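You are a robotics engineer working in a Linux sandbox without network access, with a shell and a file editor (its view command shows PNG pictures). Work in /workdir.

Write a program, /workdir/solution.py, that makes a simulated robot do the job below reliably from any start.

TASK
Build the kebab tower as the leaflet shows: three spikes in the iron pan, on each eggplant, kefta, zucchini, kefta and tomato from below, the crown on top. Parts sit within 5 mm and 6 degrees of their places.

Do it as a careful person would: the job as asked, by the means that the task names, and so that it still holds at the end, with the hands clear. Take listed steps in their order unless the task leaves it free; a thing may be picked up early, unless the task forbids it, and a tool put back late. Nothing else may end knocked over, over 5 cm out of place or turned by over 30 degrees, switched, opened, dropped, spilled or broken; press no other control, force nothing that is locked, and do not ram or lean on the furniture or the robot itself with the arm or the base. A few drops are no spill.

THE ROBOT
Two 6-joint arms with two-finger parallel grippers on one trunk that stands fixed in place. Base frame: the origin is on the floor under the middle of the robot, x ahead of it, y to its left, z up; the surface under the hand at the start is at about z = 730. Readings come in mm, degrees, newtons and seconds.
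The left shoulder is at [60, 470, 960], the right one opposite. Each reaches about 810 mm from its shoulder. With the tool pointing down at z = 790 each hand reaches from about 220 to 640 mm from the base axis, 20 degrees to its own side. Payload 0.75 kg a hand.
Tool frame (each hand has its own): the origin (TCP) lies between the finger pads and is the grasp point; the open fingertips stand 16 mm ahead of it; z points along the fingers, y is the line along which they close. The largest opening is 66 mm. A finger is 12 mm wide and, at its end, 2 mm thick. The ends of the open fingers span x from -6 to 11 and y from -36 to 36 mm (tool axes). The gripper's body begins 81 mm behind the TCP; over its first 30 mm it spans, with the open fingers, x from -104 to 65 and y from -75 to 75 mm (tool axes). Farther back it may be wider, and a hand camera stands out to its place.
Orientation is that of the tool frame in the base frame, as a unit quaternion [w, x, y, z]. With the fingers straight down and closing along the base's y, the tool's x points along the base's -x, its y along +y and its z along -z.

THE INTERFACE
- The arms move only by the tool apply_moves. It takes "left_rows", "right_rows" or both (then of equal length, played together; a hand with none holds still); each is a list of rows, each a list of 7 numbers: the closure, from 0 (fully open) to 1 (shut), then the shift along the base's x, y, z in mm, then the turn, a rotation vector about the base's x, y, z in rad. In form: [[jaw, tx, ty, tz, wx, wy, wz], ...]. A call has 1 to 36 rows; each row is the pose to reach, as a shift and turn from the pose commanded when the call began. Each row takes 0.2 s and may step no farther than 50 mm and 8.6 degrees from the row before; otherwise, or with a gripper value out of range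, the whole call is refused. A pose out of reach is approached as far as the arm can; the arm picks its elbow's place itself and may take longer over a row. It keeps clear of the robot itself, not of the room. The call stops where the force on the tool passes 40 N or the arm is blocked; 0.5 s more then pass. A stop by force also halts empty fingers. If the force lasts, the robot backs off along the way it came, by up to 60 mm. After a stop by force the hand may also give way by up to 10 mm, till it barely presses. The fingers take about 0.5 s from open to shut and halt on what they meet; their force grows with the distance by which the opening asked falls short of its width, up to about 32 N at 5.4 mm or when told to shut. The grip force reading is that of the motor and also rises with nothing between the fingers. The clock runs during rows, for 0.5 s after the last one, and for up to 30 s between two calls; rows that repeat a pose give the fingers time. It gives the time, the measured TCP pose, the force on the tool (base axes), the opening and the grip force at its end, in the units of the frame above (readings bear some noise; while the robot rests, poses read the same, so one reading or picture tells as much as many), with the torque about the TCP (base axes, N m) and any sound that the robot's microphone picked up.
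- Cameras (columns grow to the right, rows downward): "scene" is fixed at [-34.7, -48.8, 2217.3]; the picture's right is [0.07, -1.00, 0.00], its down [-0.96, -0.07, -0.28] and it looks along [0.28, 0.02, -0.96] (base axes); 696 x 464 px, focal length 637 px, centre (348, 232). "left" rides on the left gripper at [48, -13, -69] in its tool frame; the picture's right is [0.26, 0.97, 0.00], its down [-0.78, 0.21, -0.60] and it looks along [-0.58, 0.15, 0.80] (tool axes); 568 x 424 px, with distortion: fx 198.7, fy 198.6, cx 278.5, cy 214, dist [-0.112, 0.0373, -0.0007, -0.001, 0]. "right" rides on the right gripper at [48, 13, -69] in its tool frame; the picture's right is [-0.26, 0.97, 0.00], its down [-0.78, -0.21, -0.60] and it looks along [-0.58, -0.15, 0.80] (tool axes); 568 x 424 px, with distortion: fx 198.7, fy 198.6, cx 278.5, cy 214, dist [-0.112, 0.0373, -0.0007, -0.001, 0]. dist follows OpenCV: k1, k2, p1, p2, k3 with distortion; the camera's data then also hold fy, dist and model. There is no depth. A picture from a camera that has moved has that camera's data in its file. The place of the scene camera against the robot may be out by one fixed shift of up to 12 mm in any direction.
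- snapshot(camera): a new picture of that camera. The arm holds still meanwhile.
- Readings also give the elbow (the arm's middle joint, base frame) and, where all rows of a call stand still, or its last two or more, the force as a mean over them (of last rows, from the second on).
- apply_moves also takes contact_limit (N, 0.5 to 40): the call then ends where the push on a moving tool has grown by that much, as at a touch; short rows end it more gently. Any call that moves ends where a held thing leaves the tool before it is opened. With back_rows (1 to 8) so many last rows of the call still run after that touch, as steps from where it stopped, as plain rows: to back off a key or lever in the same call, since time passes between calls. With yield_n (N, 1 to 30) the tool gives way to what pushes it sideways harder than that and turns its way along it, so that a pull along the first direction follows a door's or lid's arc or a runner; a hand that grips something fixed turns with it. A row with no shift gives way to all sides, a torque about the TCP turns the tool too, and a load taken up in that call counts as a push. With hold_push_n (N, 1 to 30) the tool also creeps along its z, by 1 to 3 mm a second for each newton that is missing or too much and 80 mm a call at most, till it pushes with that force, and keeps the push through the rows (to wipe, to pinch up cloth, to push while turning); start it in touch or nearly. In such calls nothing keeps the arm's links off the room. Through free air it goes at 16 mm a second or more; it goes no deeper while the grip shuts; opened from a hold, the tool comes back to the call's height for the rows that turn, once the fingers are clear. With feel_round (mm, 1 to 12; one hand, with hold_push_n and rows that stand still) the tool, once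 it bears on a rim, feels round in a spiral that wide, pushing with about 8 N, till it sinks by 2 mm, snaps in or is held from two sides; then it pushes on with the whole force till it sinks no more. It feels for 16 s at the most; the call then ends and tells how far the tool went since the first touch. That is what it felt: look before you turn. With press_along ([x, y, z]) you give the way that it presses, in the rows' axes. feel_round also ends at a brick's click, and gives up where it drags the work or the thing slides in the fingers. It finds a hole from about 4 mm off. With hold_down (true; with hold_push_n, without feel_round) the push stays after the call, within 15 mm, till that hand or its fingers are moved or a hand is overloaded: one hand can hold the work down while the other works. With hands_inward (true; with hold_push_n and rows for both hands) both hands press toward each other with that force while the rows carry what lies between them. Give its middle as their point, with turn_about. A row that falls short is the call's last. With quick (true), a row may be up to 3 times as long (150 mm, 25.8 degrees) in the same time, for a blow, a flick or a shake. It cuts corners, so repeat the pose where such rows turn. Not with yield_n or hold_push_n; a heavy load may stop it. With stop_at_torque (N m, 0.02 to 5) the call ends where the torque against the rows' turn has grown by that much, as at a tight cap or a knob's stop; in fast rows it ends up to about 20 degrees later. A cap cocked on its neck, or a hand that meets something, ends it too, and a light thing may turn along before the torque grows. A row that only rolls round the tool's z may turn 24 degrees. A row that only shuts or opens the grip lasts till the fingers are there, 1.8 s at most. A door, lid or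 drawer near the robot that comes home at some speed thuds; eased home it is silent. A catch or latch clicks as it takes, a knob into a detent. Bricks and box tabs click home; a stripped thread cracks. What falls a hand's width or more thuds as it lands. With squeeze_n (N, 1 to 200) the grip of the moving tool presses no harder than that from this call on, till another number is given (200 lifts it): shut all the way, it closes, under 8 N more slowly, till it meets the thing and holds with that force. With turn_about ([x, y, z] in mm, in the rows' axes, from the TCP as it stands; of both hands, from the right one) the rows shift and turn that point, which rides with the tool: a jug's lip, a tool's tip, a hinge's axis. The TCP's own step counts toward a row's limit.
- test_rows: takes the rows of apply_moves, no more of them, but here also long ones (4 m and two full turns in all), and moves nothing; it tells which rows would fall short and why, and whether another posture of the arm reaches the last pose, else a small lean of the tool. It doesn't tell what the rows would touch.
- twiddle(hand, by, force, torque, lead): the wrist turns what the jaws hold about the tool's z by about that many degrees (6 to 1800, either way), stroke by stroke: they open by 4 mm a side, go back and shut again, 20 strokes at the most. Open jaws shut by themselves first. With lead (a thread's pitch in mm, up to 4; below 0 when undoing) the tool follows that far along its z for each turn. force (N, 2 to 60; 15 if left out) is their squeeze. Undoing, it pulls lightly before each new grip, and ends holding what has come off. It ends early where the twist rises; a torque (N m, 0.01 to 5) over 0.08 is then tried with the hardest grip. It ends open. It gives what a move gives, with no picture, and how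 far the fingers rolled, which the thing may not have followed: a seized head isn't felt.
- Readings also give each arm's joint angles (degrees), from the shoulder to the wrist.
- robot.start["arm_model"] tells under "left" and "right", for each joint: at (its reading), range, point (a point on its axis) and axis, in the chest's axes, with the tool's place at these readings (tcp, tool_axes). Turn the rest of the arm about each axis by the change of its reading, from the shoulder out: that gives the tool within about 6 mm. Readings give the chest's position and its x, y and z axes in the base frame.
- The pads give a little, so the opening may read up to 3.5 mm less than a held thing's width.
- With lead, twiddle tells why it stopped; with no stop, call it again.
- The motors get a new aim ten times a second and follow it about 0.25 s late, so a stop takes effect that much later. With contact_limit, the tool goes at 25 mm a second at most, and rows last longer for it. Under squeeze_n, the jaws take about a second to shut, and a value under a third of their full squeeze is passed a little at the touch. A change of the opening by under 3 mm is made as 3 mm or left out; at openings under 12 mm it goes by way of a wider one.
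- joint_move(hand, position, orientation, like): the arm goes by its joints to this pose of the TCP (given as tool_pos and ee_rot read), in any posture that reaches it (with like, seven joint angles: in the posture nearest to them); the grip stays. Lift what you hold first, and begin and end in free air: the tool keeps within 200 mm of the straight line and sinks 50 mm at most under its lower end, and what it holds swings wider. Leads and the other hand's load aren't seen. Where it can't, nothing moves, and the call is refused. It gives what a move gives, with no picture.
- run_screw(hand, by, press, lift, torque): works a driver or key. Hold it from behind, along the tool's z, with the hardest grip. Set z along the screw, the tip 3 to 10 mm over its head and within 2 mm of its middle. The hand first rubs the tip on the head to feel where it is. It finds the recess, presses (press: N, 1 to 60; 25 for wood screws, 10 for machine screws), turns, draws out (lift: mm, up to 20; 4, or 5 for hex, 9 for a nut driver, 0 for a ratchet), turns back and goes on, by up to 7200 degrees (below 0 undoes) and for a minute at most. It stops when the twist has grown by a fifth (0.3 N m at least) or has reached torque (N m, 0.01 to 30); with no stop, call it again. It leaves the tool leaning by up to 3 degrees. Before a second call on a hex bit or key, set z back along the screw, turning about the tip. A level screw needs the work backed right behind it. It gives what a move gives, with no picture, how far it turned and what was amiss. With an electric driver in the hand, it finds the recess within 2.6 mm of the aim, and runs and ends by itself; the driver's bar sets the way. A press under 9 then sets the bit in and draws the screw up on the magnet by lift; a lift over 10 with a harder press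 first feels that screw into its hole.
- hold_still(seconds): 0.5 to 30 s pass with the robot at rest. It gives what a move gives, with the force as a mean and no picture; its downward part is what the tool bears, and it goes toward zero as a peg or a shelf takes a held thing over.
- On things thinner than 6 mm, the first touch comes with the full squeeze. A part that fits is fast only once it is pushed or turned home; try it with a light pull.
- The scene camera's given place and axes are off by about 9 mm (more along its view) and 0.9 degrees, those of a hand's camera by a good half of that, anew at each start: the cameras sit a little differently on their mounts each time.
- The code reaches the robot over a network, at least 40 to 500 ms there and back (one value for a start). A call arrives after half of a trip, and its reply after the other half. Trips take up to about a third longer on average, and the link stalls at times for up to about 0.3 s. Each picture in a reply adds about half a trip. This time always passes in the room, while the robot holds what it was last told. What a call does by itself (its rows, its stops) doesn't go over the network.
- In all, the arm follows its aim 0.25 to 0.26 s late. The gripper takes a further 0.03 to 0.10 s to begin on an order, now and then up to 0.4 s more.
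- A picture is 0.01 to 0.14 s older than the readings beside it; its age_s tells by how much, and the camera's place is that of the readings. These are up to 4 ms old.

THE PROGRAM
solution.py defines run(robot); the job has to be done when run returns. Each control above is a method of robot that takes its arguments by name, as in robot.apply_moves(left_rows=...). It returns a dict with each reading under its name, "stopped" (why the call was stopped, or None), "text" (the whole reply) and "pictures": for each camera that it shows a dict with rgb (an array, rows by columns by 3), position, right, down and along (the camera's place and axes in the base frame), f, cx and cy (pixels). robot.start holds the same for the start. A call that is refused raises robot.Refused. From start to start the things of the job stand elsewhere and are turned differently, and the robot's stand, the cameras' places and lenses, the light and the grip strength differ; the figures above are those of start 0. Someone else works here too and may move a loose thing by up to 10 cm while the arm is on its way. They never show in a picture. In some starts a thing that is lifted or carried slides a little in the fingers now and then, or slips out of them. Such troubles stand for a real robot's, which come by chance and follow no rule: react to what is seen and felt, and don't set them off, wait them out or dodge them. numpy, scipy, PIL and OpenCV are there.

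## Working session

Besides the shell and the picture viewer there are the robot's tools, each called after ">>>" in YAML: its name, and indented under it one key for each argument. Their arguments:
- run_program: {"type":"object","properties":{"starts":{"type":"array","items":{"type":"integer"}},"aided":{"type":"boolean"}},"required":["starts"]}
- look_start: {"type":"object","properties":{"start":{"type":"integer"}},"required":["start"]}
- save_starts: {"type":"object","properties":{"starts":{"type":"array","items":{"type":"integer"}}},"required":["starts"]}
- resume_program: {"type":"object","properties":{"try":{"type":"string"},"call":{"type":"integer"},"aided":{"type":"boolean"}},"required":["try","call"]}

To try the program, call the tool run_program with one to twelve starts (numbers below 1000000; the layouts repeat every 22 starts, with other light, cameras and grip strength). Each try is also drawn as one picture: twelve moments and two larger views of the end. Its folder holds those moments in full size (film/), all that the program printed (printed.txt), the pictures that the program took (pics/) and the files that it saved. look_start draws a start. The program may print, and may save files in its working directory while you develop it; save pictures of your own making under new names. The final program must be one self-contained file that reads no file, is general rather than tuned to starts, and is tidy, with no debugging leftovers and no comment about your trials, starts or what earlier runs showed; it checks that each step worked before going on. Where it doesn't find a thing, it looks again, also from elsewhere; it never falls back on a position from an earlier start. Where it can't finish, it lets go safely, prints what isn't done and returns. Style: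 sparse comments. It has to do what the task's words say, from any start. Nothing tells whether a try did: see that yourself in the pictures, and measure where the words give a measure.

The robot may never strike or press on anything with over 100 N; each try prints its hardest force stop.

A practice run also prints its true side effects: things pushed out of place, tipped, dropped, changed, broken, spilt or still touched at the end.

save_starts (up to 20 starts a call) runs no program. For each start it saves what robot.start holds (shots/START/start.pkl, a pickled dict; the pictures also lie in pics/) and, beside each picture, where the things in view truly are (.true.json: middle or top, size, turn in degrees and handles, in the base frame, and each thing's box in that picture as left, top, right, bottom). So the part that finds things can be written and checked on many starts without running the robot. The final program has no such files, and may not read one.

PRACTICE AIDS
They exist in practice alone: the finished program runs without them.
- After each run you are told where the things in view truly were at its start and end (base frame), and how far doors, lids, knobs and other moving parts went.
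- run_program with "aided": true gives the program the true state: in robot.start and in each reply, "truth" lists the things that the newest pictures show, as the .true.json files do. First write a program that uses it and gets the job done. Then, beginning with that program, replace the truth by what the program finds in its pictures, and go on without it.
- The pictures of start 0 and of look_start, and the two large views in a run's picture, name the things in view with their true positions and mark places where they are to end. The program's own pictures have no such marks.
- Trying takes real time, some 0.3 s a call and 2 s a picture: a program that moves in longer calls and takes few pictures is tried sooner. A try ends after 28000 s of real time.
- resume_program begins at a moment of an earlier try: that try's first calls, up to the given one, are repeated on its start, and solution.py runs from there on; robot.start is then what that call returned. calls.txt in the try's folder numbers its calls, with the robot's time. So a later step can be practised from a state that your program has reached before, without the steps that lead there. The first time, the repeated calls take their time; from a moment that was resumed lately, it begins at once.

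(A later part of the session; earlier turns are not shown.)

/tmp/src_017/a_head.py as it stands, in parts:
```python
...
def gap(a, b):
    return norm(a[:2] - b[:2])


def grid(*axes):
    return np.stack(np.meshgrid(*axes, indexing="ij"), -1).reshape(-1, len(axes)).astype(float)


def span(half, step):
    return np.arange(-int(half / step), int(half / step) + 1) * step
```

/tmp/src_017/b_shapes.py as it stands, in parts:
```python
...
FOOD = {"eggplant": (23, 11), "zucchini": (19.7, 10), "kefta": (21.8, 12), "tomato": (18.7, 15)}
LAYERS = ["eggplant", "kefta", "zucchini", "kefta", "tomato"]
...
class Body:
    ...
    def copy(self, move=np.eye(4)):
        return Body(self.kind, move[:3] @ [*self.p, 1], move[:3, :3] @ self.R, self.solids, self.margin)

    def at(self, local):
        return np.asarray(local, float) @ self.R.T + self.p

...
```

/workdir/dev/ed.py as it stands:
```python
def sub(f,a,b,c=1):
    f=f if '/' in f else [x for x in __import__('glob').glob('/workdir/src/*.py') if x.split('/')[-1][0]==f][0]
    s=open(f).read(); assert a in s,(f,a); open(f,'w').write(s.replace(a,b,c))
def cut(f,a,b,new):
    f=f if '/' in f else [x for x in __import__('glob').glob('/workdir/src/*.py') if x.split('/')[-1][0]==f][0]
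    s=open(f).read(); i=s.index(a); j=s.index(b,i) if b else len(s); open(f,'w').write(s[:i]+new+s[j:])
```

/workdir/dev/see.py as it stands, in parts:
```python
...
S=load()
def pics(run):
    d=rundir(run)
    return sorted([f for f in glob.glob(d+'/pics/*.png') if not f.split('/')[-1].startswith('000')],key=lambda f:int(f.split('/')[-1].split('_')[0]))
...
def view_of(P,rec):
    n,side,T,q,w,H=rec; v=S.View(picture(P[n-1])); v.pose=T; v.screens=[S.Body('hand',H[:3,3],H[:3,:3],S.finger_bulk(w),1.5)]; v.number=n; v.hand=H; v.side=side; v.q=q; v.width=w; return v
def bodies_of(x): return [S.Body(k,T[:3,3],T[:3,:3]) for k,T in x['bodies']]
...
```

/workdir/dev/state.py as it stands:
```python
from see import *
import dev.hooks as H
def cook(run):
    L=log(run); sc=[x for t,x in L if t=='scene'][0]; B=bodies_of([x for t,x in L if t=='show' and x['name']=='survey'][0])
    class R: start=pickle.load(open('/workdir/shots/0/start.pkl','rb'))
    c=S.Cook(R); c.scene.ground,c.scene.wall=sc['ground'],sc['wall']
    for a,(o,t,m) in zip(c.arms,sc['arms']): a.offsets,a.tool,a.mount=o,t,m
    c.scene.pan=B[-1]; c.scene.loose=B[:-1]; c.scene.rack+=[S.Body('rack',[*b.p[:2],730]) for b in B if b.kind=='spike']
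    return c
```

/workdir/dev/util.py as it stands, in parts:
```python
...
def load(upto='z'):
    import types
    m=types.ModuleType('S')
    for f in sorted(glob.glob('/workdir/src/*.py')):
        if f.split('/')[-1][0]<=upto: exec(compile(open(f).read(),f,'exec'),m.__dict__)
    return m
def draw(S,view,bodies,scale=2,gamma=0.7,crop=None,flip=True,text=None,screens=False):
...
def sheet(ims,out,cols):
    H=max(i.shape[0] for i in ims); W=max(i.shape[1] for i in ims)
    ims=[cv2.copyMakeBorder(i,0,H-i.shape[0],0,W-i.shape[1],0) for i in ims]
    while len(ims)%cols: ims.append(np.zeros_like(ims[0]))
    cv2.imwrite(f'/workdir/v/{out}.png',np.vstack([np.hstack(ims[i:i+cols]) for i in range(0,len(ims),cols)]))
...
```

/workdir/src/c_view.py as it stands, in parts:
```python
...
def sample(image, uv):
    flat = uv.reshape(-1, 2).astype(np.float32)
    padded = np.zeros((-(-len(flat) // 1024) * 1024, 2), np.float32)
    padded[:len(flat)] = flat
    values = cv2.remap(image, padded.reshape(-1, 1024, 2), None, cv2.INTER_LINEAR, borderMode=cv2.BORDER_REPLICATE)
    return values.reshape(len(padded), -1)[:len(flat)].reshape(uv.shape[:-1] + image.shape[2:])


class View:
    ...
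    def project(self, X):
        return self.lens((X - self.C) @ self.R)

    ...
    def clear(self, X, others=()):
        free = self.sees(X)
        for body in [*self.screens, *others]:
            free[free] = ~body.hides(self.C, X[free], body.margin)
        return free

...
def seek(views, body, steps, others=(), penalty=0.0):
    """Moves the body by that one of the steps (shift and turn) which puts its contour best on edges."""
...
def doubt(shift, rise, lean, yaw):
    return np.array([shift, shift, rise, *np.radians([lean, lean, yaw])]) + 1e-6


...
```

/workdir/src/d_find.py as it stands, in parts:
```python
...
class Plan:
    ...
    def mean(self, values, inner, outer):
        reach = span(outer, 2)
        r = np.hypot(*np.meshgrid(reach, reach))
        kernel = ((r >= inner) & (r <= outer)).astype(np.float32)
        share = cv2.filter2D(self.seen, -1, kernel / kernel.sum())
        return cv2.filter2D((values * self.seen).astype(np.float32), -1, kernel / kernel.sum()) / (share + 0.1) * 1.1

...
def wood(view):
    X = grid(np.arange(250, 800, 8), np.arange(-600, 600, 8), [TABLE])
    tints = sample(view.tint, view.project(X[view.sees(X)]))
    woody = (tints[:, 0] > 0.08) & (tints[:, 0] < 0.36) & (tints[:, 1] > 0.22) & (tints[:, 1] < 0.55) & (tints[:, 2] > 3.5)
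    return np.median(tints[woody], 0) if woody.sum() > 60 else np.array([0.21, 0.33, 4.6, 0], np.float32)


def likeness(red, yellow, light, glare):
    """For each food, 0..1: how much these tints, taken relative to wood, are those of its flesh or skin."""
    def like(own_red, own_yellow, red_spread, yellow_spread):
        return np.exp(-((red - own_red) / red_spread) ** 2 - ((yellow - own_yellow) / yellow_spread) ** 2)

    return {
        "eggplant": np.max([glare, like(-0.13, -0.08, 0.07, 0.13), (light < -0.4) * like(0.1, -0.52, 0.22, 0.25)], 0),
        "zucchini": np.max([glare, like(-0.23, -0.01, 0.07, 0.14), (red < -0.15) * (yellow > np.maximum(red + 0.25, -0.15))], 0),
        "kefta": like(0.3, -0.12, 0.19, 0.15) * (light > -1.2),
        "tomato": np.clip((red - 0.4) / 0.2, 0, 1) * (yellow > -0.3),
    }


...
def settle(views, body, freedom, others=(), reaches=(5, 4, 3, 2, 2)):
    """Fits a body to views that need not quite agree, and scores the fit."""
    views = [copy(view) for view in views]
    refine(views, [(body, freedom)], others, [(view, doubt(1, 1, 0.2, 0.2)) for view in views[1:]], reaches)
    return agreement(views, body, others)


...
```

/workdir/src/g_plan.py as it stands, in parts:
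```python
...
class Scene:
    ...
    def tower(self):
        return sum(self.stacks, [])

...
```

>>> run_program:
  starts: [7,8,9,10,11,12]

```text
start 7: the program ran to its end; ended at 1944 s after 689 calls; force stops 0; side effects: none; picture: runs/019_start7/film.png
truly, at the start (base frame, mm): iron drip pan middle [521.0, -24.0, 745.0], turned -89.0 degrees; steel spike middle [569.0, -202.0, 820.0], turned -76.0 degrees; steel spike middle [582.0, -255.0, 820.0], turned -76.0 degrees; steel spike middle [595.0, -308.0, 820.0], turned -76.0 degrees; eggplant round middle [619.0, 255.0, 747.0], turned -122.0 degrees; eggplant round middle [395.0, 251.0, 749.0], turned 105.0 degrees; eggplant round middle [347.0, -93.0, 741.0], turned 38.0 degrees; kefta patty middle [350.0, -188.0, 750.0], turned 53.0 degrees; kefta patty middle [483.0, -197.0, 750.0], turned 114.0 degrees; kefta patty middle [520.0, -494.0, 742.0], turned 110.0 degrees; zucchini round middle [371.0, 40.0, 740.0], turned 129.0 degrees; zucchini round middle [365.0, 351.0, 744.0], turned -126.0 degrees; zucchini round middle [458.0, 115.0, 748.0], turned 93.0 degrees; kefta patty middle [501.0, -397.0, 750.0], turned 133.0 degrees; kefta patty middle [352.0, -368.0, 750.0], turned 18.0 degrees; kefta patty middle [679.0, -180.0, 742.0], turned -22.0 degrees
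truly, at the end (base frame, mm): iron drip pan middle [521.0, -24.0, 745.0], turned -89.0 degrees; steel spike middle [495.0, 19.0, 826.0], turned -46.0 degrees; steel spike middle [571.0, -23.0, 826.0], turned -46.0 degrees; steel spike middle [496.0, -67.0, 826.0], turned -55.0 degrees; eggplant round middle [494.0, 19.0, 781.0], turned -134.0 degrees; eggplant round middle [496.0, -68.0, 781.0], turned -164.0 degrees; eggplant round middle [571.0, -22.0, 781.0], turned -26.0 degrees; kefta patty middle [350.0, -188.0, 750.0], turned 53.0 degrees; kefta patty middle [495.0, 19.0, 804.0], turned 158.0 degrees; kefta patty middle [497.0, -66.0, 804.0], turned -136.0 degrees; zucchini round middle [571.0, -24.0, 826.0], turned 101.0 degrees; zucchini round middle [521.0, 48.0, 760.0], turned 65.0 degrees; zucchini round middle [496.0, 20.0, 826.0], turned 122.0 degrees; kefta patty middle [501.0, -397.0, 750.0], turned 133.0 degrees; kefta patty middle [352.0, -368.0, 750.0], turned 18.0 degrees; kefta patty middle [572.0, -22.0, 804.0], turned 13.0 degrees
Trying again, since the held thing left the tool.
Trying again, since the held thing left the tool.
Trying again, since the held thing left the tool.
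Trying again, since no hand can bring the zucchini to its place.
Trying again, since no hand can bring the zucchini to its place.
Trying again, since no hand can bring the zucchini to its place.
Trying again, since no hand can bring the zucchini to its place.
Trying again, since no hand can bring the zucchini to its place.
Trying again, since no hand can bring the zucchini to its place.
Trying again, since no hand can bring the zucchini to its place.
Trying again, since no hand can bring the zucchini to its place.
Trying again, since no hand can bring the zucchini to its place.
Trying again, since no hand can bring the zucchini to its place.
Not done: no hand can bring the zucchini to its place. Still to be fitted: 1 crown, 1 zucchini, 3 kefta, 3 tomato

start 8: the program ran to its end; ended at 2062 s after 713 calls; force stops 0; side effects: none; picture: runs/019_start8/film.png
truly, at the start (base frame, mm): iron drip pan middle [471.0, -37.0, 745.0], turned -84.0 degrees; steel spike middle [518.0, -188.0, 820.0], turned -96.0 degrees; steel spike middle [512.0, -243.0, 820.0], turned -96.0 degrees; steel spike middle [506.0, -297.0, 820.0], turned -96.0 degrees; eggplant round middle [321.0, 265.0, 749.0], turned -62.0 degrees; eggplant round middle [655.0, 297.0, 741.0], turned 120.0 degrees; eggplant round middle [313.0, 7.0, 741.0], turned 43.0 degrees; kefta patty middle [274.0, -378.0, 747.0], turned 135.0 degrees; kefta patty middle [292.0, -166.0, 747.0], turned -106.0 degrees; kefta patty middle [437.0, -394.0, 750.0], turned -13.0 degrees; zucchini round middle [518.0, 393.0, 740.0], turned -130.0 degrees; zucchini round middle [445.0, 311.0, 748.0], turned -1.0 degrees; zucchini round middle [275.0, -72.0, 740.0], turned -142.0 degrees; kefta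 patty middle [587.0, -363.0, 742.0], turned -176.0 degrees; kefta patty middle [390.0, -197.0, 750.0], turned -79.0 degrees; kefta patty middle [721.0, -442.0, 742.0], turned 136.0 degrees
truly, at the end (base frame, mm): iron drip pan middle [471.0, -37.0, 745.0], turned -84.0 degrees; steel spike middle [521.0, -31.0, 826.0], turned -41.0 degrees; steel spike middle [442.0, 4.0, 826.0], turned -30.0 degrees; steel spike middle [451.0, -83.0, 826.0], turned -79.0 degrees; eggplant round middle [520.0, -32.0, 781.0], turned -13.0 degrees; eggplant round middle [442.0, 4.0, 781.0], turned 94.0 degrees; eggplant round middle [451.0, -82.0, 781.0], turned 55.0 degrees; kefta patty middle [274.0, -378.0, 747.0], turned 135.0 degrees; kefta patty middle [451.0, -82.0, 804.0], turned -158.0 degrees; kefta patty middle [437.0, -394.0, 750.0], turned -13.0 degrees; zucchini round middle [442.0, 3.0, 826.0], turned 151.0 degrees; zucchini round middle [511.0, 7.0, 757.0], turned 123.0 degrees; zucchini round middle [520.0, -32.0, 826.0], turned 158.0 degrees; kefta patty middle [520.0, -32.0, 804.0], turned -128.0 degrees; kefta patty middle [441.0, 3.0, 804.0], turned 173.0 degrees; kefta patty middle [161.0, -70.0, 58.0], turned 44.0 degrees
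Trying again, since the held thing left the tool.
Trying again, since the held thing left the tool.
Trying again, since the held thing left the tool.
Trying again, since no hand can bring the zucchini to its place.
Trying again, since no hand can bring the zucchini to its place.
Trying again, since no hand can bring the zucchini to its place.
Trying again, since no hand can bring the zucchini to its place.
Trying again, since no hand can bring the zucchini to its place.
Trying again, since no hand can bring the zucchini to its place.
Trying again, since no hand can bring the zucchini to its place.
Trying again, since no hand can bring the zucchini to its place.
Trying again, since no hand can bring the zucchini to its place.
Trying again, since no hand can bring the zucchini to its place.
Not done: no hand can bring the zucchini to its place. Still to be fitted: 1 crown, 1 zucchini, 3 kefta, 3 tomato

start 9: the program ran to its end; ended at 2161 s after 827 calls; force stops 0; side effects: none; picture: runs/019_start9/film.png
truly, at the start (base frame, mm): iron drip pan middle [492.0, -95.0, 745.0], turned -95.0 degrees; steel spike middle [568.0, -272.0, 820.0], turned -85.0 degrees; steel spike middle [573.0, -327.0, 820.0], turned -85.0 degrees; steel spike middle [578.0, -382.0, 820.0], turned -85.0 degrees; eggplant round middle [432.0, 61.0, 749.0], turned 177.0 degrees; eggplant round middle [510.0, 221.0, 749.0], turned 81.0 degrees; eggplant round middle [272.0, 37.0, 741.0], turned 56.0 degrees; kefta patty middle [383.0, -294.0, 750.0], turned 145.0 degrees; kefta patty middle [667.0, -262.0, 742.0], turned -166.0 degrees; kefta patty middle [291.0, -390.0, 746.0], turned -53.0 degrees; zucchini round middle [265.0, 154.0, 740.0], turned 80.0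 degrees; zucchini round middle [270.0, 230.0, 740.0], turned 88.0 degrees; zucchini round middle [305.0, -49.0, 740.0], turned 23.0 degrees; kefta patty middle [421.0, -438.0, 750.0], turned -126.0 degrees; kefta patty middle [308.0, -160.0, 742.0], turned -104.0 degrees; kefta patty middle [448.0, -566.0, 742.0], turned 50.0 degrees
truly, at the end (base frame, mm): iron drip pan middle [492.0, -95.0, 745.0], turned -95.0 degrees; steel spike middle [542.0, -99.0, 826.0], turned -43.0 degrees; steel spike middle [471.0, -49.0, 826.0], turned -38.0 degrees; steel spike middle [463.0, -136.0, 826.0], turned -55.0 degrees; eggplant round middle [462.0, -135.0, 781.0], turned 138.0 degrees; eggplant round middle [470.0, -49.0, 781.0], turned 94.0 degrees; eggplant round middle [541.0, -99.0, 781.0], turned 13.0 degrees; kefta patty middle [542.0, -100.0, 848.0], turned -85.0 degrees; kefta patty middle [463.0, -135.0, 804.0], turned -151.0 degrees; kefta patty middle [470.0, -49.0, 848.0], turned 176.0 degrees; zucchini round middle [543.0, -99.0, 826.0], turned 79.0 degrees; zucchini round middle [470.0, -51.0, 826.0], turned -158.0 degrees; zucchini round middle [463.0, -135.0, 826.0], turned -23.0 degrees; kefta patty middle [518.0, -136.0, 750.0], turned 96.0 degrees; kefta patty middle [470.0, -50.0, 804.0], turned 122.0 degrees; kefta patty middle [543.0, -99.0, 804.0], turned -161.0 degrees
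Trying again, since the held thing left the tool.
Trying again, since the held thing left the tool.
Trying again, since the held thing left the tool.
Trying again, since the held thing left the tool.
Trying again, since no hand can bring the kefta to its place.
Trying again, since no hand can bring the kefta to its place.
Trying again, since no hand can bring the kefta to its place.
Trying again, since no hand can bring the kefta to its place.
Trying again, since no hand can bring the kefta to its place.
Trying again, since no hand can bring the kefta to its place.
Trying again, since no hand can bring the kefta to its place.
Trying again, since no hand can bring the kefta to its place.
Trying again, since no hand can bring the kefta to its place.
Trying again, since no hand can bring the kefta to its place.
Not done: no hand can bring the kefta to its place. Still to be fitted: 1 crown, 1 kefta, 3 tomato

start 10: the program ran to its end; ended at 2096 s after 862 calls; force stops 0; side effects: none; picture: runs/019_start10/film.png
truly, at the start (base frame, mm): iron drip pan middle [464.0, -1.0, 745.0], turned -96.0 degrees; steel spike middle [536.0, -190.0, 820.0], turned -94.0 degrees; steel spike middle [532.0, -245.0, 820.0], turned -94.0 degrees; steel spike middle [528.0, -300.0, 820.0], turned -94.0 degrees; eggplant round middle [583.0, 244.0, 741.0], turned -33.0 degrees; eggplant round middle [297.0, 407.0, 741.0], turned -36.0 degrees; eggplant round middle [294.0, 136.0, 748.0], turned -49.0 degrees; kefta patty middle [302.0, -447.0, 742.0], turned -115.0 degrees; kefta patty middle [360.0, -348.0, 750.0], turned 84.0 degrees; kefta patty middle [497.0, -419.0, 742.0], turned -77.0 degrees; zucchini round middle [488.0, 251.0, 748.0], turned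 95.0 degrees; zucchini round middle [450.0, 323.0, 748.0], turned -171.0 degrees; zucchini round middle [376.0, 324.0, 748.0], turned 12.0 degrees; kefta patty middle [307.0, -15.0, 742.0], turned -146.0 degrees; kefta patty middle [736.0, -228.0, 742.0], turned -165.0 degrees; kefta patty middle [270.0, -202.0, 742.0], turned 172.0 degrees
truly, at the end (base frame, mm): iron drip pan middle [464.0, -1.0, 745.0], turned -96.0 degrees; steel spike middle [514.0, -6.0, 826.0], turned -47.0 degrees; eggplant round middle [435.0, -41.0, 781.0], turned -3.0 degrees; eggplant round middle [443.0, 45.0, 781.0], turned -171.0 degrees; eggplant round middle [515.0, -7.0, 781.0], turned -21.0 degrees; kefta patty middle [513.0, -6.0, 848.0], turned 60.0 degrees; kefta patty middle [514.0, -6.0, 804.0], turned 42.0 degrees; kefta patty middle [444.0, 46.0, 828.0], turned -153.0 degrees; zucchini round middle [445.0, 44.0, 850.0], turned 40.0 degrees; zucchini round middle [434.0, -42.0, 826.0], turned 120.0 degrees; kefta patty middle [444.0, 45.0, 804.0], turned -158.0 degrees; kefta patty middle [443.0, 45.0, 872.0], turned -43.0 degrees; kefta patty middle [435.0, -41.0, 804.0], turned 69.0 degrees; small tomato middle [592.0, 150.0, 745.0], turned -131.0 degrees; small tomato middle [399.0, 445.0, 745.0], turned 4.0 degrees; small tomato middle [502.0, 445.0, 745.0], turned -82.0 degrees
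Trying again, since the held thing left the tool.
Trying again, since no hand can bring the eggplant to its place.
Trying again, since the held thing left the tool.
Trying again, since the held thing left the tool.
Trying again, since this grip does not suit the kefta as it lies.
Trying again, since the held thing left the tool.
Trying again, since no kefta is to be seen.
Trying again, since no kefta is to be seen.
Trying again, since no kefta is to be seen.
Trying again, since no kefta is to be seen.
Trying again, since no kefta is to be seen.
Trying again, since no kefta is to be seen.
Trying again, since no kefta is to be seen.
Trying again, since no kefta is to be seen.
Trying again, since no kefta is to be seen.
Not done: no kefta is to be seen. Still to be fitted: 1 crown, 1 kefta, 3 tomato

start 11: the program ran to its end; ended at 1314 s after 488 calls; force stops 0; side effects: none; picture: runs/019_start11/film.png
truly, at the start (base frame, mm): iron drip pan middle [432.0, -33.0, 745.0], turned 177.0 degrees; steel spike middle [595.0, -200.0, 820.0], turned -90.0 degrees; steel spike middle [595.0, -255.0, 820.0], turned -90.0 degrees; steel spike middle [595.0, -310.0, 820.0], turned -90.0 degrees; eggplant round middle [507.0, 290.0, 749.0], turned 58.0 degrees; eggplant round middle [623.0, 378.0, 741.0], turned 57.0 degrees; eggplant round middle [388.0, 139.0, 749.0], turned 72.0 degrees; kefta patty middle [595.0, 4.0, 742.0], turned 46.0 degrees; kefta patty middle [670.0, -304.0, 742.0], turned 158.0 degrees; kefta patty middle [327.0, -417.0, 742.0], turned -173.0 degrees; zucchini round middle [390.0, 222.0, 748.0], turned -150.0 degrees; zucchini round middle [583.0, 205.0, 748.0], turned 0.0 degrees; kefta patty middle [522.0, -181.0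, 750.0], turned 111.0 degrees; kefta patty middle [630.0, -130.0, 742.0], turned -18.0 degrees; kefta patty middle [415.0, -429.0, 746.0], turned -83.0 degrees; small tomato middle [507.0, 388.0, 745.0], turned -136.0 degrees
truly, at the end (base frame, mm): iron drip pan middle [432.0, -33.0, 745.0], turned 177.0 degrees; steel spike middle [429.0, -83.0, 826.0], turned -73.0 degrees; steel spike middle [477.0, -10.0, 826.0], turned -50.0 degrees; steel spike middle [391.0, -5.0, 826.0], turned -48.0 degrees; eggplant round middle [478.0, -11.0, 781.0], turned -81.0 degrees; eggplant round middle [466.0, 23.0, 763.0], turned 29.0 degrees; eggplant round middle [391.0, -4.0, 781.0], turned 127.0 degrees; kefta patty middle [595.0, 4.0, 742.0], turned 46.0 degrees; kefta patty middle [670.0, -304.0, 742.0], turned 158.0 degrees; kefta patty middle [327.0, -417.0, 742.0], turned -173.0 degrees; zucchini round middle [390.0, 222.0, 748.0], turned -150.0 degrees; zucchini round middle [621.0, 78.0, 740.0], turned 151.0 degrees; zucchini round middle [583.0, 205.0, 748.0], turned 0.0 degrees; kefta patty middle [522.0, -181.0, 750.0], turned 111.0 degrees; kefta patty middle [630.0, -130.0, 742.0], turned -18.0 degrees; kefta patty middle [415.0, -429.0, 746.0], turned -83.0 degrees
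Trying again, since the held thing left the tool.
Trying again, since no hand can bring the eggplant to its place.
Trying again, since no eggplant is to be seen.
Trying again, since no hand can bring the eggplant to its place.
Trying again, since no hand can bring the eggplant to its place.
Trying again, since no hand can bring the eggplant to its place.
Trying again, since no hand can bring the eggplant to its place.
Trying again, since no hand can bring the eggplant to its place.
Trying again, since no eggplant is to be seen.
Trying again, since no hand can bring the eggplant to its place.
Trying again, since no hand can bring the eggplant to its place.
Not done: no hand can bring the eggplant to its place. Still to be fitted: 1 crown, 1 eggplant, 3 zucchini, 6 kefta, 3 tomato

start 12: the program ran to its end; ended at 2029 s after 801 calls; force stops 0; side effects: none; picture: runs/019_start12/film.png
truly, at the start (base frame, mm): iron drip pan middle [499.0, 19.0, 745.0], turned -91.0 degrees; steel spike middle [543.0, -137.0, 820.0], turned -82.0 degrees; steel spike middle [551.0, -192.0, 820.0], turned -82.0 degrees; steel spike middle [558.0, -246.0, 820.0], turned -82.0 degrees; eggplant round middle [510.0, 219.0, 749.0], turned 111.0 degrees; eggplant round middle [353.0, 217.0, 749.0], turned -112.0 degrees; eggplant round middle [365.0, 439.0, 741.0], turned -162.0 degrees; kefta patty middle [290.0, -409.0, 742.0], turned -77.0 degrees; kefta patty middle [405.0, -401.0, 742.0], turned -50.0 degrees; kefta patty middle [649.0, -219.0, 742.0], turned 148.0 degrees; zucchini round middle [358.0, 308.0, 748.0], turned -85.0 degrees; zucchini round middle [485.0, 399.0, 745.0], turned -156.0 degrees; zucchini round middle [318.0, 65.0, 740.0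], turned -64.0 degrees; kefta patty middle [506.0, -430.0, 742.0], turned 173.0 degrees; kefta patty middle [354.0, -274.0, 750.0], turned 134.0 degrees; kefta patty middle [281.0, -145.0, 747.0], turned -161.0 degrees
truly, at the end (base frame, mm): iron drip pan middle [499.0, 19.0, 745.0], turned -91.0 degrees; steel spike middle [549.0, 18.0, 826.0], turned -37.0 degrees; steel spike middle [473.0, -24.0, 826.0], turned -58.0 degrees; eggplant round middle [549.0, 18.0, 781.0], turned 39.0 degrees; eggplant round middle [474.0, -24.0, 781.0], turned 169.0 degrees; eggplant round middle [475.0, 62.0, 781.0], turned 135.0 degrees; kefta patty middle [475.0, 63.0, 848.0], turned -142.0 degrees; kefta patty middle [548.0, 17.0, 848.0], turned 105.0 degrees; kefta patty middle [472.0, -24.0, 804.0], turned 172.0 degrees; zucchini round middle [475.0, 63.0, 826.0], turned 176.0 degrees; zucchini round middle [549.0, 18.0, 826.0], turned 61.0 degrees; zucchini round middle [473.0, -24.0, 826.0], turned -69.0 degrees; kefta patty middle [549.0, 18.0, 804.0], turned 134.0 degrees; kefta patty middle [475.0, 62.0, 804.0], turned 8.0 degrees; kefta patty middle [459.0, 24.0, 750.0], turned -16.0 degrees; small tomato middle [653.0, 198.0, 745.0], turned 145.0 degrees
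Trying again, since the held thing left the tool.
Trying again, since this grip does not suit the kefta as it lies.
Trying again, since the held thing left the tool.
Trying again, since the held thing left the tool.
Trying again, since the held thing left the tool.
Trying again, since no hand can bring the kefta to its place.
Trying again, since no hand can bring the kefta to its place.
Trying again, since no hand can bring the kefta to its place.
Trying again, since no hand can bring the kefta to its place.
Trying again, since no hand can bring the kefta to its place.
Trying again, since no hand can bring the kefta to its place.
Trying again, since no hand can bring the kefta to its place.
Trying again, since no hand can bring the kefta to its place.
Trying again, since no hand can bring the kefta to its place.
Trying again, since no hand can bring the kefta to its place.
Not done: no hand can bring the kefta to its place. Still to be fitted: 1 crown, 1 kefta, 3 tomato
```

```bash
cd /workdir; grep -E "INJECT|LOST|TROUBLE|PLACED|FETCH|RELAY|SOUND" runs/019_start10/notes.txt | cut -c1-150 | sed -n '7,50p'; for s in 7 8 9 11 12; do echo == $s; grep -E "INJECT|SOUND" runs/019_start$s/notes.txt | cut -c1-150; grep "found" runs/019_start$s/notes.txt | tail -12 | grep -v "lean [0-9]\.\|pan" ; done
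```

```text
[c109 p50 48s] FETCH eggplant 2 [295.91 142.36 746.08] costs [32.04 42.99 33.04 14.69 24.85 15.48 16.43 25.89 18.06]
[c132 p61 49s]   PLACED eggplant True [0. 0. 0.] 0.09 [0.  0.8]
[c132 p61 50s] FETCH eggplant 0 [584.2  251.43 740.5 ] costs [24.85 15.48 25.89 18.06]
[c142 p64 52s] INJECT drop eggplant [574.04 215.28 816.49]
[c143 p64 52s] TROUBLE the held thing left the tool
[c144 p64 52s] LOST eggplant [575.4  214.06 819.73]
[c146 p64 54s] FETCH eggplant 0 [298.35 412.66 741.29] costs [   24.85 10008.9     25.89 10008.51]
[c167 p73 56s]   PLACED eggplant True [0. 0. 0.] 0.52 [0.84 0.68]
[c167 p73 57s] FETCH eggplant 1 [687.93 206.17 741.98] costs [10008.51]
[c167 p73 60s] FETCH eggplant 1 [687.93 206.17 741.98] costs [10008.51]
[c167 p73 63s] FETCH eggplant 1 [687.93 206.17 741.98] costs [10008.51]
[c167 p73 66s] TROUBLE no hand can bring the eggplant to its place
[c199 p87 70s]   PLACED eggplant False [0. 0. 0.] 0.54 [0.17 0.16 0.15]
[c199 p87 79s] FETCH eggplant 1 [573.62 214.73 740.27] costs [18.33]
[c222 p98 80s]   PLACED eggplant True [0. 0. 0.] 0.48 [0.94 0.84]
[c222 p98 81s] FETCH kefta 2 [ 364.07 -342.86  750.75] costs [28.11 25.84 32.65 22.44 28.16 33.11 24.   21.94 29.37 11.07 24.36 30.65 17.31 14.32 21.1
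[c245 p109 83s]   PLACED kefta True [0. 0. 0.] 0.16 [0.   0.84]
[c245 p109 85s] FETCH kefta 0 [309.82  -9.73 742.55] costs [21.94 27.44 11.07 24.36 30.65 14.32 20.46 11.74 16.88 30.23]
[c254 p112 86s] INJECT drop kefta [445.22  51.29 976.38]
[c255 p112 86s] SOUND ['heard: thud']
[c255 p112 86s] TROUBLE the held thing left the tool
[c256 p112 86s] LOST kefta [445.71  50.54 981.02]
[c290 p126 89s]   PLACED kefta False [0. 0. 0.] 0.52 [0.89 0.21 0.91]
[c290 p126 105s] FETCH kefta 0 [ 500.56 -413.77  743.08] costs [27.97 24.12 21.74 30.21 20.67 16.22 14.09 29.79]
[c314 p137 107s]   PLACED kefta True [0. 0. 0.] 0.4 [0.25 0.38]
[c314 p137 107s] FETCH kefta 1 [ 273.14 -196.93  744.98] costs [20.67 16.22 29.79]
[c335 p146 109s]   PLACED kefta True [0. 0. 0.] 0.85 [0.9  0.86]
[c335 p146 110s] FETCH zucchini 2 [377.07 330.4  747.69] costs [24.43 23.42 21.51 17.16 15.3  13.05 20.4  19.26 17.01]
[c346 p149 111s] INJECT drop zucchini [376.52 329.02 820.5 ]
[c347 p149 111s] TROUBLE the held thing left the tool
[c348 p149 111s] LOST zucchini [377.18 327.29 823.33]
[c382 p163 115s]   PLACED zucchini False [0. 0. 0.] 0.16 [0.23 0.26 0.31]
[c382 p163 130s] FETCH zucchini 2 [452.21 329.44 747.74] costs [25.46 22.43 20.57 18.08 14.75 12.49 21.43 18.39 16.46]
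[c406 p174 132s]   PLACED zucchini True [0. 0. 0.] 0.2 [0.79 0.31]
[c406 p174 133s] FETCH zucchini 0 [489.89 257.65 748.24] costs [17.69 12.49 20.92 16.46]
[c429 p185 134s]   PLACED zucchini True [0. 0. 0.] 0.46 [0.32 0.38]
[c429 p185 135s] FETCH zucchini 1 [376.59 328.   747.86] costs [20.72]
[c451 p194 137s]   PLACED zucchini True [0. 0. 0.] 0.24 [0.77 0.35]
[c451 p194 138s] FETCH kefta 2 [ 306.18 -442.63  743.12] costs [24.8  31.57 21.89 29.94 19.72 30.17]
[c477 p205 140s]   PLACED kefta True [0. 0. 0.] 0.69 [0.69 0.47]
[c477 p205 140s] FETCH kefta 0 [ 739.61 -221.73  743.08] costs [29.94 30.17]
[c481 p207 141s] TROUBLE this grip does not suit the kefta as it lies
[c513 p221 146s]   PLACED kefta False [0. 0. 0.] 0.46 [0.3  0.57 0.86]
[c513 p221 167s] RELAY 1 [ 738.36 -222.44  743.41] [ 380. -160.  750.] 55.05
== 7
[c133 p59 51s] INJECT drop eggplant [568.51 119.1  931.29]
[c134 p59 51s] SOUND ['heard: thud']
[c248 p107 71s] INJECT drop kefta [493.33  10.97 973.97]
[c322 p137 87s] INJECT drop zucchini [566.93 -18.03 961.31]
[c323 p137 87s] SOUND ['heard: thud']
[c655 p281 341s] found zucchini [520.73  41.49 758.4 ] lean 64.26 score 0.68
[c687 p295 367s] found zucchini [520.98  40.37 757.97] lean 64.57 score 0.75
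== 8
[c134 p59 51s] INJECT drop eggplant [555.87  99.78 897.27]
[c135 p59 51s] SOUND ['heard: thud']
[c250 p109 92s] INJECT drop kefta [ 450.27  -82.34 1004.73]
[c251 p109 92s] SOUND ['heard: thud']
[c252 p109 92s] SOUND ['heard: thud']
[c343 p148 117s] INJECT drop zucchini [534.79  17.37 933.66]
[c344 p148 117s] SOUND ['heard: thud']
[c679 p294 363s] found zucchini [514.13   6.37 755.09] lean 89.6 score 0.96
[c711 p308 390s] found kefta [ 276.71 -378.42  747.26] lean 19.66 score 0.99
[c711 p308 390s] found zucchini [513.23   6.93 755.87] lean 89.15 score 0.92
== 9
[c133 p59 51s] INJECT drop eggplant [509.78 168.98 967.99]
[c134 p59 51s] SOUND ['heard: thud']
[c249 p109 72s] INJECT drop kefta [ 317.12 -155.86  813.34]
[c336 p144 98s] INJECT drop zucchini [ 470.13 -167.59  953.22]
[c337 p144 98s] SOUND ['heard: thud']
[c476 p203 122s] INJECT drop kefta [ 503.93 -176.59  922.28]
[c477 p203 122s] SOUND ['heard: thud']
== 11
[c139 p62 55s] INJECT drop eggplant [401.03   8.95 967.91]
[c140 p62 55s] SOUND ['heard: thud']
[c486 p213 339s] found kefta [ 423.25 -419.75  746.02] lean 16.85 score 1.0
[c486 p213 339s] found eggplant [469.65  28.27 755.32] lean 70.97 score 0.69
== 12
[c137 p60 50s] INJECT drop eggplant [465.64 188.06 875.31]
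[c138 p60 50s] SOUND ['heard: thud']
[c249 p107 77s] INJECT drop kefta [427.4   41.76 943.62]
[c250 p107 77s] SOUND ['heard: thud']
[c339 p144 98s] INJECT drop zucchini [440.26 167.41 919.14]
[c340 p144 98s] SOUND ['heard: thud']
[c475 p201 122s] INJECT drop kefta [477.12  64.72 967.15]
```

```bash
cd /workdir/dev; cat t26.py; cat > t37.py <<'EOF'
from state import *
run=sys.argv[1]; P=pics(run); ims=[]
for t,x in log(run):
    if t=='show' and x['name']=='placed' and x['call'] in map(int,sys.argv[2].split(',')):
        B=bodies_of(x)
        for r in x['views']:
            v=view_of(P,r); b=B[0]; Y=b.at(np.vstack([b.solids[0].points*k for k in(.35,.6,.85)])); Y=Y[v.clear(Y,B[1:])]
            if len(Y):
                t=S.sample(v.tint,v.project(Y))-S.wood(v); print(x['call'],r[0],len(Y),np.median(t,0),{k:round(float(m.mean()),2) for k,m in S.likeness(*t.T).items()})
            ims.append(draw(S,v,B[:1],4,.7,crop=(b.p,50),text=f'p{r[0]}'))
sheet(ims,'a',4)
EOF
python3 t37.py 019_start10 290,314,429,513
```

```text
from state import *
res=[]
def shares(v,food,others):
    X=food.at(np.vstack([food.solids[0].points*k for k in (.35,.6,.85)])); X=X[v.clear(X,others)]
    if len(X)<20: return np.nan
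    s={k:m.mean() for k,m in S.likeness(*(S.sample(v.tint,v.project(X))-S.wood(v)).T).items()}; return s[food.kind]
for run in sorted(d.split('/')[-1] for p in sys.argv[1:] for d in glob.glob(f'/workdir/runs/{p}*')):
    P=pics(run); tower={}; pan=cook(run).scene.pan
    for t,x in log(run):
        if t!='show' or x['name']!='placed' or len(x['views'])!=2: continue
        B=bodies_of(x); V=[view_of(P,r) for r in x['views']]; V[1].screens+=V[0].screens
        if B[0].kind=='crown': continue
        spike=B[1] if len(B)>1 else B[0]; key=min([k for k in tower if S.gap(np.array(k),spike.p)<30] or [tuple(spike.p)]); n=len(B)-2
        rest=sum([v for k,v in tower.items() if k!=key],[])
        def seat(n): 
            z=S.COLLAR+sum(2*S.FOOD[k][1] for k in S.LAYERS[:n])+S.FOOD[S.LAYERS[n]][1]; return S.Body(S.LAYERS[n],spike.at([0,0,z]),spike.R)
        if n>=0 and S.LAYERS[n]!=B[0].kind: continue
        now=B[1:]+[seat(n)] if n>=0 else [spike]
        for truth,m,others in ((1,n,B[1:]+rest),(0,n+1,now+rest)):
            if m>4 or m<0: continue
            part=seat(m); res.append((run,x['views'][0][0],truth,part.kind,S.looks_right(V,part,others),[shares(v,part,others) for v in V]))
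        tower[key]=now
import collections
print(collections.Counter((r[2],r[3],bool(r[4])) for r in res))
for r in res:
    if bool(r[2])!=r[4] or (np.nanmax(r[5])<.5 if r[2] else np.nanmax(r[5]+[0])>.15): print(r[:5],np.array(r[5]))
290 117 1166 [ 0.15 -0.24 -0.    0.  ] {'eggplant': 0.0, 'zucchini': 0.0, 'kefta': 0.39, 'tomato': 0.01}
290 124 1134 [ 0.08 -0.3   0.19  0.  ] {'eggplant': 0.01, 'zucchini': 0.0, 'kefta': 0.23, 'tomato': 0.0}
290 118 1172 [ 0.31 -0.13 -0.14  0.  ] {'eggplant': 0.0, 'zucchini': 0.0, 'kefta': 0.86, 'tomato': 0.0}
314 136 26 [ 0.11 -0.27 -0.07  0.  ] {'eggplant': 0.0, 'zucchini': 0.0, 'kefta': 0.19, 'tomato': 0.0}
314 137 1170 [ 0.28 -0.13  0.08  0.  ] {'eggplant': 0.0, 'zucchini': 0.0, 'kefta': 0.82, 'tomato': 0.0}
429 184 196 [-0.25  0.    0.31  0.  ] {'eggplant': 0.02, 'zucchini': 0.89, 'kefta': 0.05, 'tomato': 0.0}
429 185 196 [-0.3   0.4  -1.24  0.  ] {'eggplant': 0.01, 'zucchini': 0.62, 'kefta': 0.06, 'tomato': 0.04}
513 212 1176 [-0.24 -0.02  0.4   0.  ] {'eggplant': 0.06, 'zucchini': 0.92, 'kefta': 0.0, 'tomato': 0.0}
513 213 1168 [-0.27  0.02  0.28  0.  ] {'eggplant': 0.01, 'zucchini': 0.99, 'kefta': 0.0, 'tomato': 0.0}
513 211 969 [-0.24 -0.04  0.52  0.  ] {'eggplant': 0.05, 'zucchini': 0.85, 'kefta': 0.0, 'tomato': 0.0}
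```

View /workdir/v/a.png

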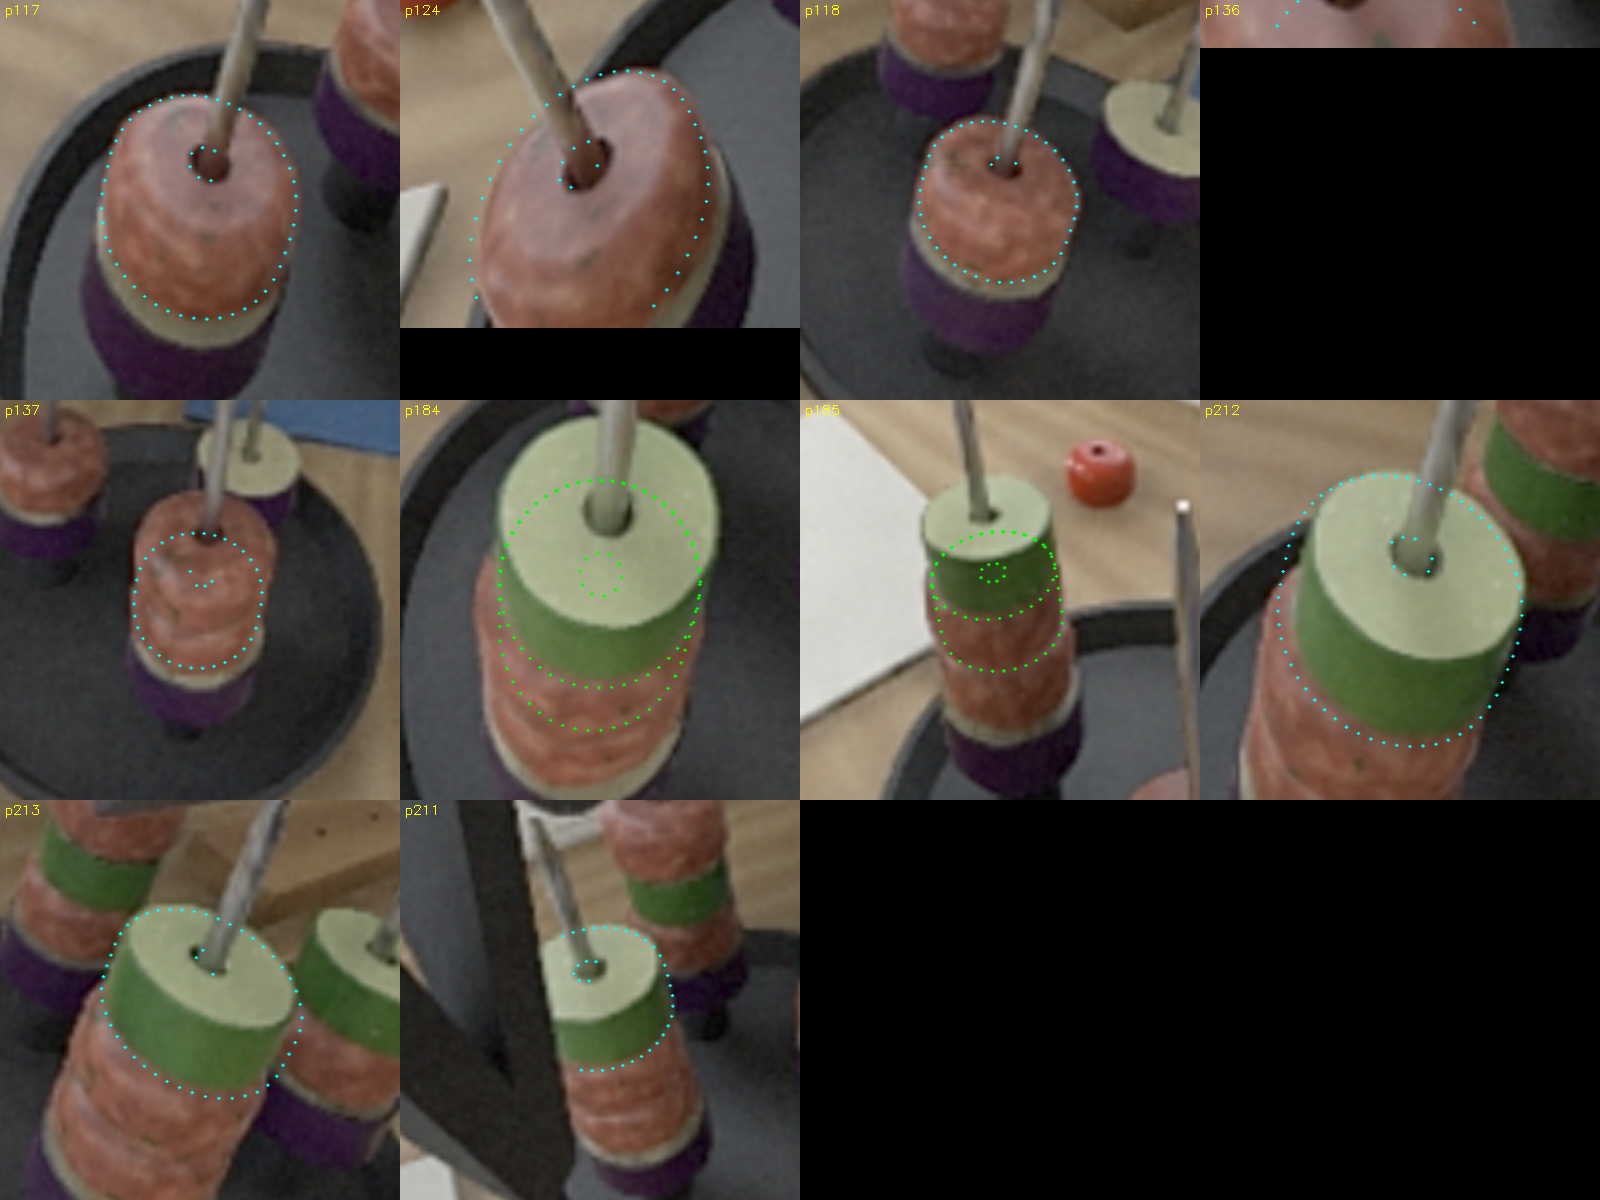

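```bash
cd /workdir/dev; python3 - <<'EOF'
from ed import *
sub('d','''        "kefta": like(0.3, -0.12, 0.19, 0.15) * (light > -1.2),''','''        "kefta": np.maximum(like(0.3, -0.12, 0.19, 0.15), like(0.12, -0.27, 0.1, 0.1)) * (light > -1.2),''')
EOF
cat > t26.py <<'EOF'
from state import *
res=[]
def shares(v,food,others):
    X=food.at(np.vstack([food.solids[0].points*k for k in (.35,.6,.85)])); X=X[v.clear(X,others)]
    if len(X)<20: return np.nan
    s={k:m.mean() for k,m in S.likeness(*(S.sample(v.tint,v.project(X))-S.wood(v)).T).items()}; return s[food.kind]
for run in sorted(d.split('/')[-1] for p in sys.argv[2:] for d in glob.glob(f'/workdir/runs/{p}*')):
    P=pics(run); tower={}; last=None
    for t,x in log(run):
        if t=='show' and x['name']=='measure': last=x
        if t!='show' or x['name']!='placed' or len(x['views'])!=2: continue
        B=bodies_of(x); V=[view_of(P,r) for r in x['views']]; V[1].screens+=V[0].screens; V[1].pose=last['views'][1][2]
        if B[0].kind=='crown': continue
        spike=B[1] if len(B)>1 else B[0]; key=min([k for k in tower if S.gap(np.array(k),spike.p)<30] or [tuple(spike.p)]); n=len(B)-2
        rest=sum([v for k,v in tower.items() if k!=key],[])
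        def seat(n): 
            z=S.COLLAR+sum(2*S.FOOD[k][1] for k in S.LAYERS[:n])+S.FOOD[S.LAYERS[n]][1]; return S.Body(S.LAYERS[n],spike.at([0,0,z]),spike.R)
        if n>=0 and S.LAYERS[n]!=B[0].kind: continue
        now=B[1:]+[seat(n)] if n>=0 else [spike]
        for truth,m,others in ((1,n,B[1:]+rest),(0,n+1,now+rest)):
            if m>4 or m<0: continue
            part=seat(m); p0=part.p.copy(); c0=[shares(v,part,others) for v in V]
            S.seek(V,part,S.grid(S.span(3,1),S.span(3,1),S.span(5,1),[0],[0],[0]),others,0.01)
            e=S.settle(V,part,S.doubt(2,3,2,2),others,(3,2,2))
            res.append((run,x['views'][0][0],truth,part.kind,e,c0,[shares(v,part,others) for v in V],part.p-p0,part.lean))
        tower[key]=now
pickle.dump(res,open(sys.argv[1],'wb'))
EOF
(python3 t26.py /tmp/r1.pkl 017 & python3 t26.py /tmp/r2.pkl 015_start1 019_start7 019_start8 019_start9 019_start12; wait); python3 - <<'EOF'
import pickle,numpy as np
np.set_printoptions(precision=2,suppress=True,linewidth=200)
R=pickle.load(open('/tmp/r1.pkl','rb'))+pickle.load(open('/tmp/r2.pkl','rb'))
for k in ('eggplant','kefta','zucchini','tomato'):
  for t in (1,0):
    r=[x for x in R if x[2]==t and x[3]==k]; q=[0,2,10,50,90,98,100]
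    print(k,t,len(r),'edge',np.percentile([x[4] for x in r],q),'col',np.percentile([np.nanmax(x[6]+[0]) for x in r],q),'dz',np.percentile([x[7][2] for x in r],[0,50,100]),'gap',np.percentile([np.hypot(*x[7][:2]) for x in r],[50,100]))
for x in R:
    c=np.nanmax(x[6]+[0])
    if (x[2] and (x[4]<.7 or c<.55)) or (not x[2] and (x[4]>.66 or c>.3)): print(x[:4],round(x[4],2),np.array(x[5]),np.array(x[6]),x[7],round(x[8]))
EOF
```

```text
eggplant 1 57 edge [0.88 0.89 0.91 0.95 0.98 1.   1.  ] col [0.53 0.55 0.64 0.8  0.89 0.9  0.96] dz [-2.98  0.12  1.79] gap [0.81 4.34]
eggplant 0 60 edge [0.16 0.2  0.25 0.34 0.43 0.52 0.72] col [0.09 0.09 0.1  0.14 0.3  0.36 0.42] dz [-7.2   0.72  6.96] gap [2.78 5.83]
kefta 1 101 edge [0.51 0.8  0.86 0.93 0.98 1.   1.  ] col [0.64 0.65 0.76 0.85 0.89 0.9  0.91] dz [-3.27 -0.47  3.16] gap [1.06 3.29]
kefta 0 111 edge [0.31 0.33 0.36 0.47 0.85 0.94 0.97] col [0.   0.   0.   0.01 0.02 0.03 0.08] dz [-10.64  -4.22   1.44] gap [1.95 5.66]
zucchini 1 54 edge [0.84 0.87 0.92 0.95 0.99 0.99 1.  ] col [0.65 0.71 0.82 0.95 0.99 1.   1.  ] dz [-3.22 -1.15  1.23] gap [0.8  2.55]
zucchini 0 56 edge [0.24 0.26 0.28 0.36 0.73 0.78 0.87] col [0.   0.   0.   0.   0.   0.01 0.01] dz [-9.9  -2.85  3.66] gap [2.89 6.26]
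tomato 1 39 edge [0.87 0.89 0.92 0.97 1.   1.   1.  ] col [0.89 0.91 0.92 0.94 0.96 0.97 0.97] dz [-4.08 -2.22  0.91] gap [0.9  2.23]
tomato 0 45 edge [0.28 0.28 0.31 0.37 0.46 0.52 0.53] col [0.   0.   0.   0.01 0.03 0.08 0.08] dz [-7.02 -2.37  3.6 ] gap [1.99 5.76]
('017_start13', 24, 0, 'eggplant') 0.72 [ nan 0.11] [ nan 0.11] [3.94 1.73 0.13] 1
('017_start13', 82, 0, 'kefta') 0.81 [0.   0.01] [0.   0.01] [-3.38  1.88 -9.12] 1
('017_start13', 91, 0, 'kefta') 0.7 [0.   0.01] [0.   0.01] [-1.65 -2.47 -8.84] 1
('017_start13', 120, 0, 'zucchini') 0.73 [0. 0.] [0. 0.] [-3.64 -2.45 -9.9 ] 2
('017_start19', 69, 0, 'kefta') 0.94 [0.   0.01] [0.   0.01] [-3.37  4.12 -7.52] 1
('017_start22', 76, 0, 'kefta') 0.92 [0.01 0.01] [0.01 0.01] [-2.72  1.67 -7.02] 0
('017_start22', 85, 0, 'kefta') 0.91 [0.01 0.01] [0.01 0.01] [-2.32 -3.29 -7.42] 1
('017_start23', 148, 0, 'kefta') 0.94 [0.01 0.  ] [0.01 0.  ] [-3.8  -0.56 -8.9 ] 0
('017_start24', 24, 0, 'eggplant') 0.35 [0.37 0.12] [0.36 0.13] [3.89 0.58 2.04] 1
('017_start24', 35, 0, 'eggplant') 0.29 [0.41 0.17] [0.42 0.16] [ 3.72 -4.49  4.08] 1
('017_start24', 55, 1, 'eggplant') 0.96 [ nan 0.55] [ nan 0.53] [-0.11 -0.13 -1.17] 0
('017_start24', 64, 0, 'kefta') 0.67 [0.01 0.01] [0.01 0.01] [ -1.37   0.94 -10.64] 0
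('017_start24', 89, 0, 'kefta') 0.83 [0.01 0.01] [0.01 0.01] [ -3.97   1.14 -10.1 ] 0
('017_start24', 98, 0, 'zucchini') 0.67 [0. 0.] [0. 0.] [-3.5  -4.57 -8.26] 0
('017_start24', 116, 0, 'zucchini') 0.71 [0. 0.] [0. 0.] [-4.65 -3.48 -7.3 ] 0
('017_start25', 37, 0, 'eggplant') 0.48 [0.32 0.14] [0.31 0.15] [ 1.16 -2.93  0.86] 1
('017_start25', 72, 0, 'kefta') 0.94 [0.01 0.01] [0.01 0.01] [-3.67  1.97 -6.98] 0
('017_start25', 81, 0, 'kefta') 0.88 [0.01 0.01] [0.01 0.01] [-3.31 -2.17 -7.89] 0
('017_start26', 77, 0, 'kefta') 0.85 [0.   0.01] [0.   0.01] [-3.82 -3.2  -7.44] 1
('017_start26', 106, 0, 'zucchini') 0.74 [0. 0.] [0. 0.] [-4.46 -4.4  -8.27] 1
('015_start10', 77, 0, 'kefta') 0.92 [0. 0.] [0. 0.] [-3.43 -0.44 -9.33] 1
('015_start10', 86, 0, 'zucchini') 0.75 [0. 0.] [0.   0.01] [-3.14 -3.25 -8.02] 1
('015_start11', 79, 0, 'kefta') 0.72 [0.01 0.01] [0.01 0.  ] [-2.41  1.13 -5.55] 1
('015_start11', 90, 0, 'zucchini') 0.73 [0. 0.] [0. 0.] [-3.35 -1.06 -6.52] 1
('015_start13', 26, 0, 'eggplant') 0.24 [0.37 0.12] [0.36 0.1 ] [-0.62 -0.54  4.64] 0
('015_start15', 35, 0, 'eggplant') 0.35 [0.31 0.14] [0.3  0.15] [-2.5  -3.99  1.26] 0
('015_start15', 48, 0, 'eggplant') 0.2 [0.31 0.1 ] [0.3 0.1] [2.6  0.77 3.92] 0
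('015_start15', 77, 1, 'eggplant') 1.0 [ nan 0.55] [ nan 0.55] [ 0.06 -0.81  0.12] 2
('015_start15', 104, 0, 'zucchini') 0.77 [0. 0.] [0. 0.] [-3.41 -3.47 -9.71] 2
('015_start17', 110, 0, 'zucchini') 0.67 [0. 0.] [0. 0.] [-4.19 -1.21 -8.65] 0
('015_start18', 55, 0, 'kefta') 0.97 [0.   0.02] [0.   0.01] [-4.    1.87 -7.36] 1
('015_start18', 64, 0, 'kefta') 0.73 [0.   0.01] [0.   0.01] [-1.44  1.05 -3.05] 0
('015_start19', 83, 0, 'kefta') 0.95 [0.   0.01] [0.   0.01] [ -2.05   2.3  -10.49] 1
('015_start19', 94, 0, 'kefta') 0.9 [0.01 0.05] [0.01 0.03] [-4.63 -0.82 -6.87] 1
('015_start19', 103, 0, 'zucchini') 0.72 [0. 0.] [0. 0.] [-3.61 -5.06 -6.49] 0
('015_start19', 195, 1, 'kefta') 0.51 [0.59 0.68] [0.48 0.64] [-1.86 -2.71 -1.52] 1
('019_start12', 56, 0, 'kefta') 0.68 [0.   0.01] [0.   0.01] [-1.35  0.16 -3.59] 1
('019_start7', 55, 0, 'kefta') 0.94 [0.   0.02] [0.   0.01] [-2.07 -1.24 -7.25] 1
('019_start7', 103, 0, 'zucchini') 0.78 [0. 0.] [0. 0.] [-2.72 -3.44 -8.27] 1
('019_start7', 133, 0, 'zucchini') 0.87 [0. 0.] [0. 0.] [-4.7  -3.11 -5.46] 1
('019_start8', 83, 0, 'kefta') 0.7 [0.   0.01] [0. 0.] [ 0.18 -1.6  -6.62] 1
('019_start8', 105, 0, 'zucchini') 0.69 [0. 0.] [0. 0.] [-3.42 -4.87 -7.6 ] 1
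('019_start9', 105, 0, 'zucchini') 0.75 [0. 0.] [0. 0.] [-2.52 -3.65 -9.53] 1
```

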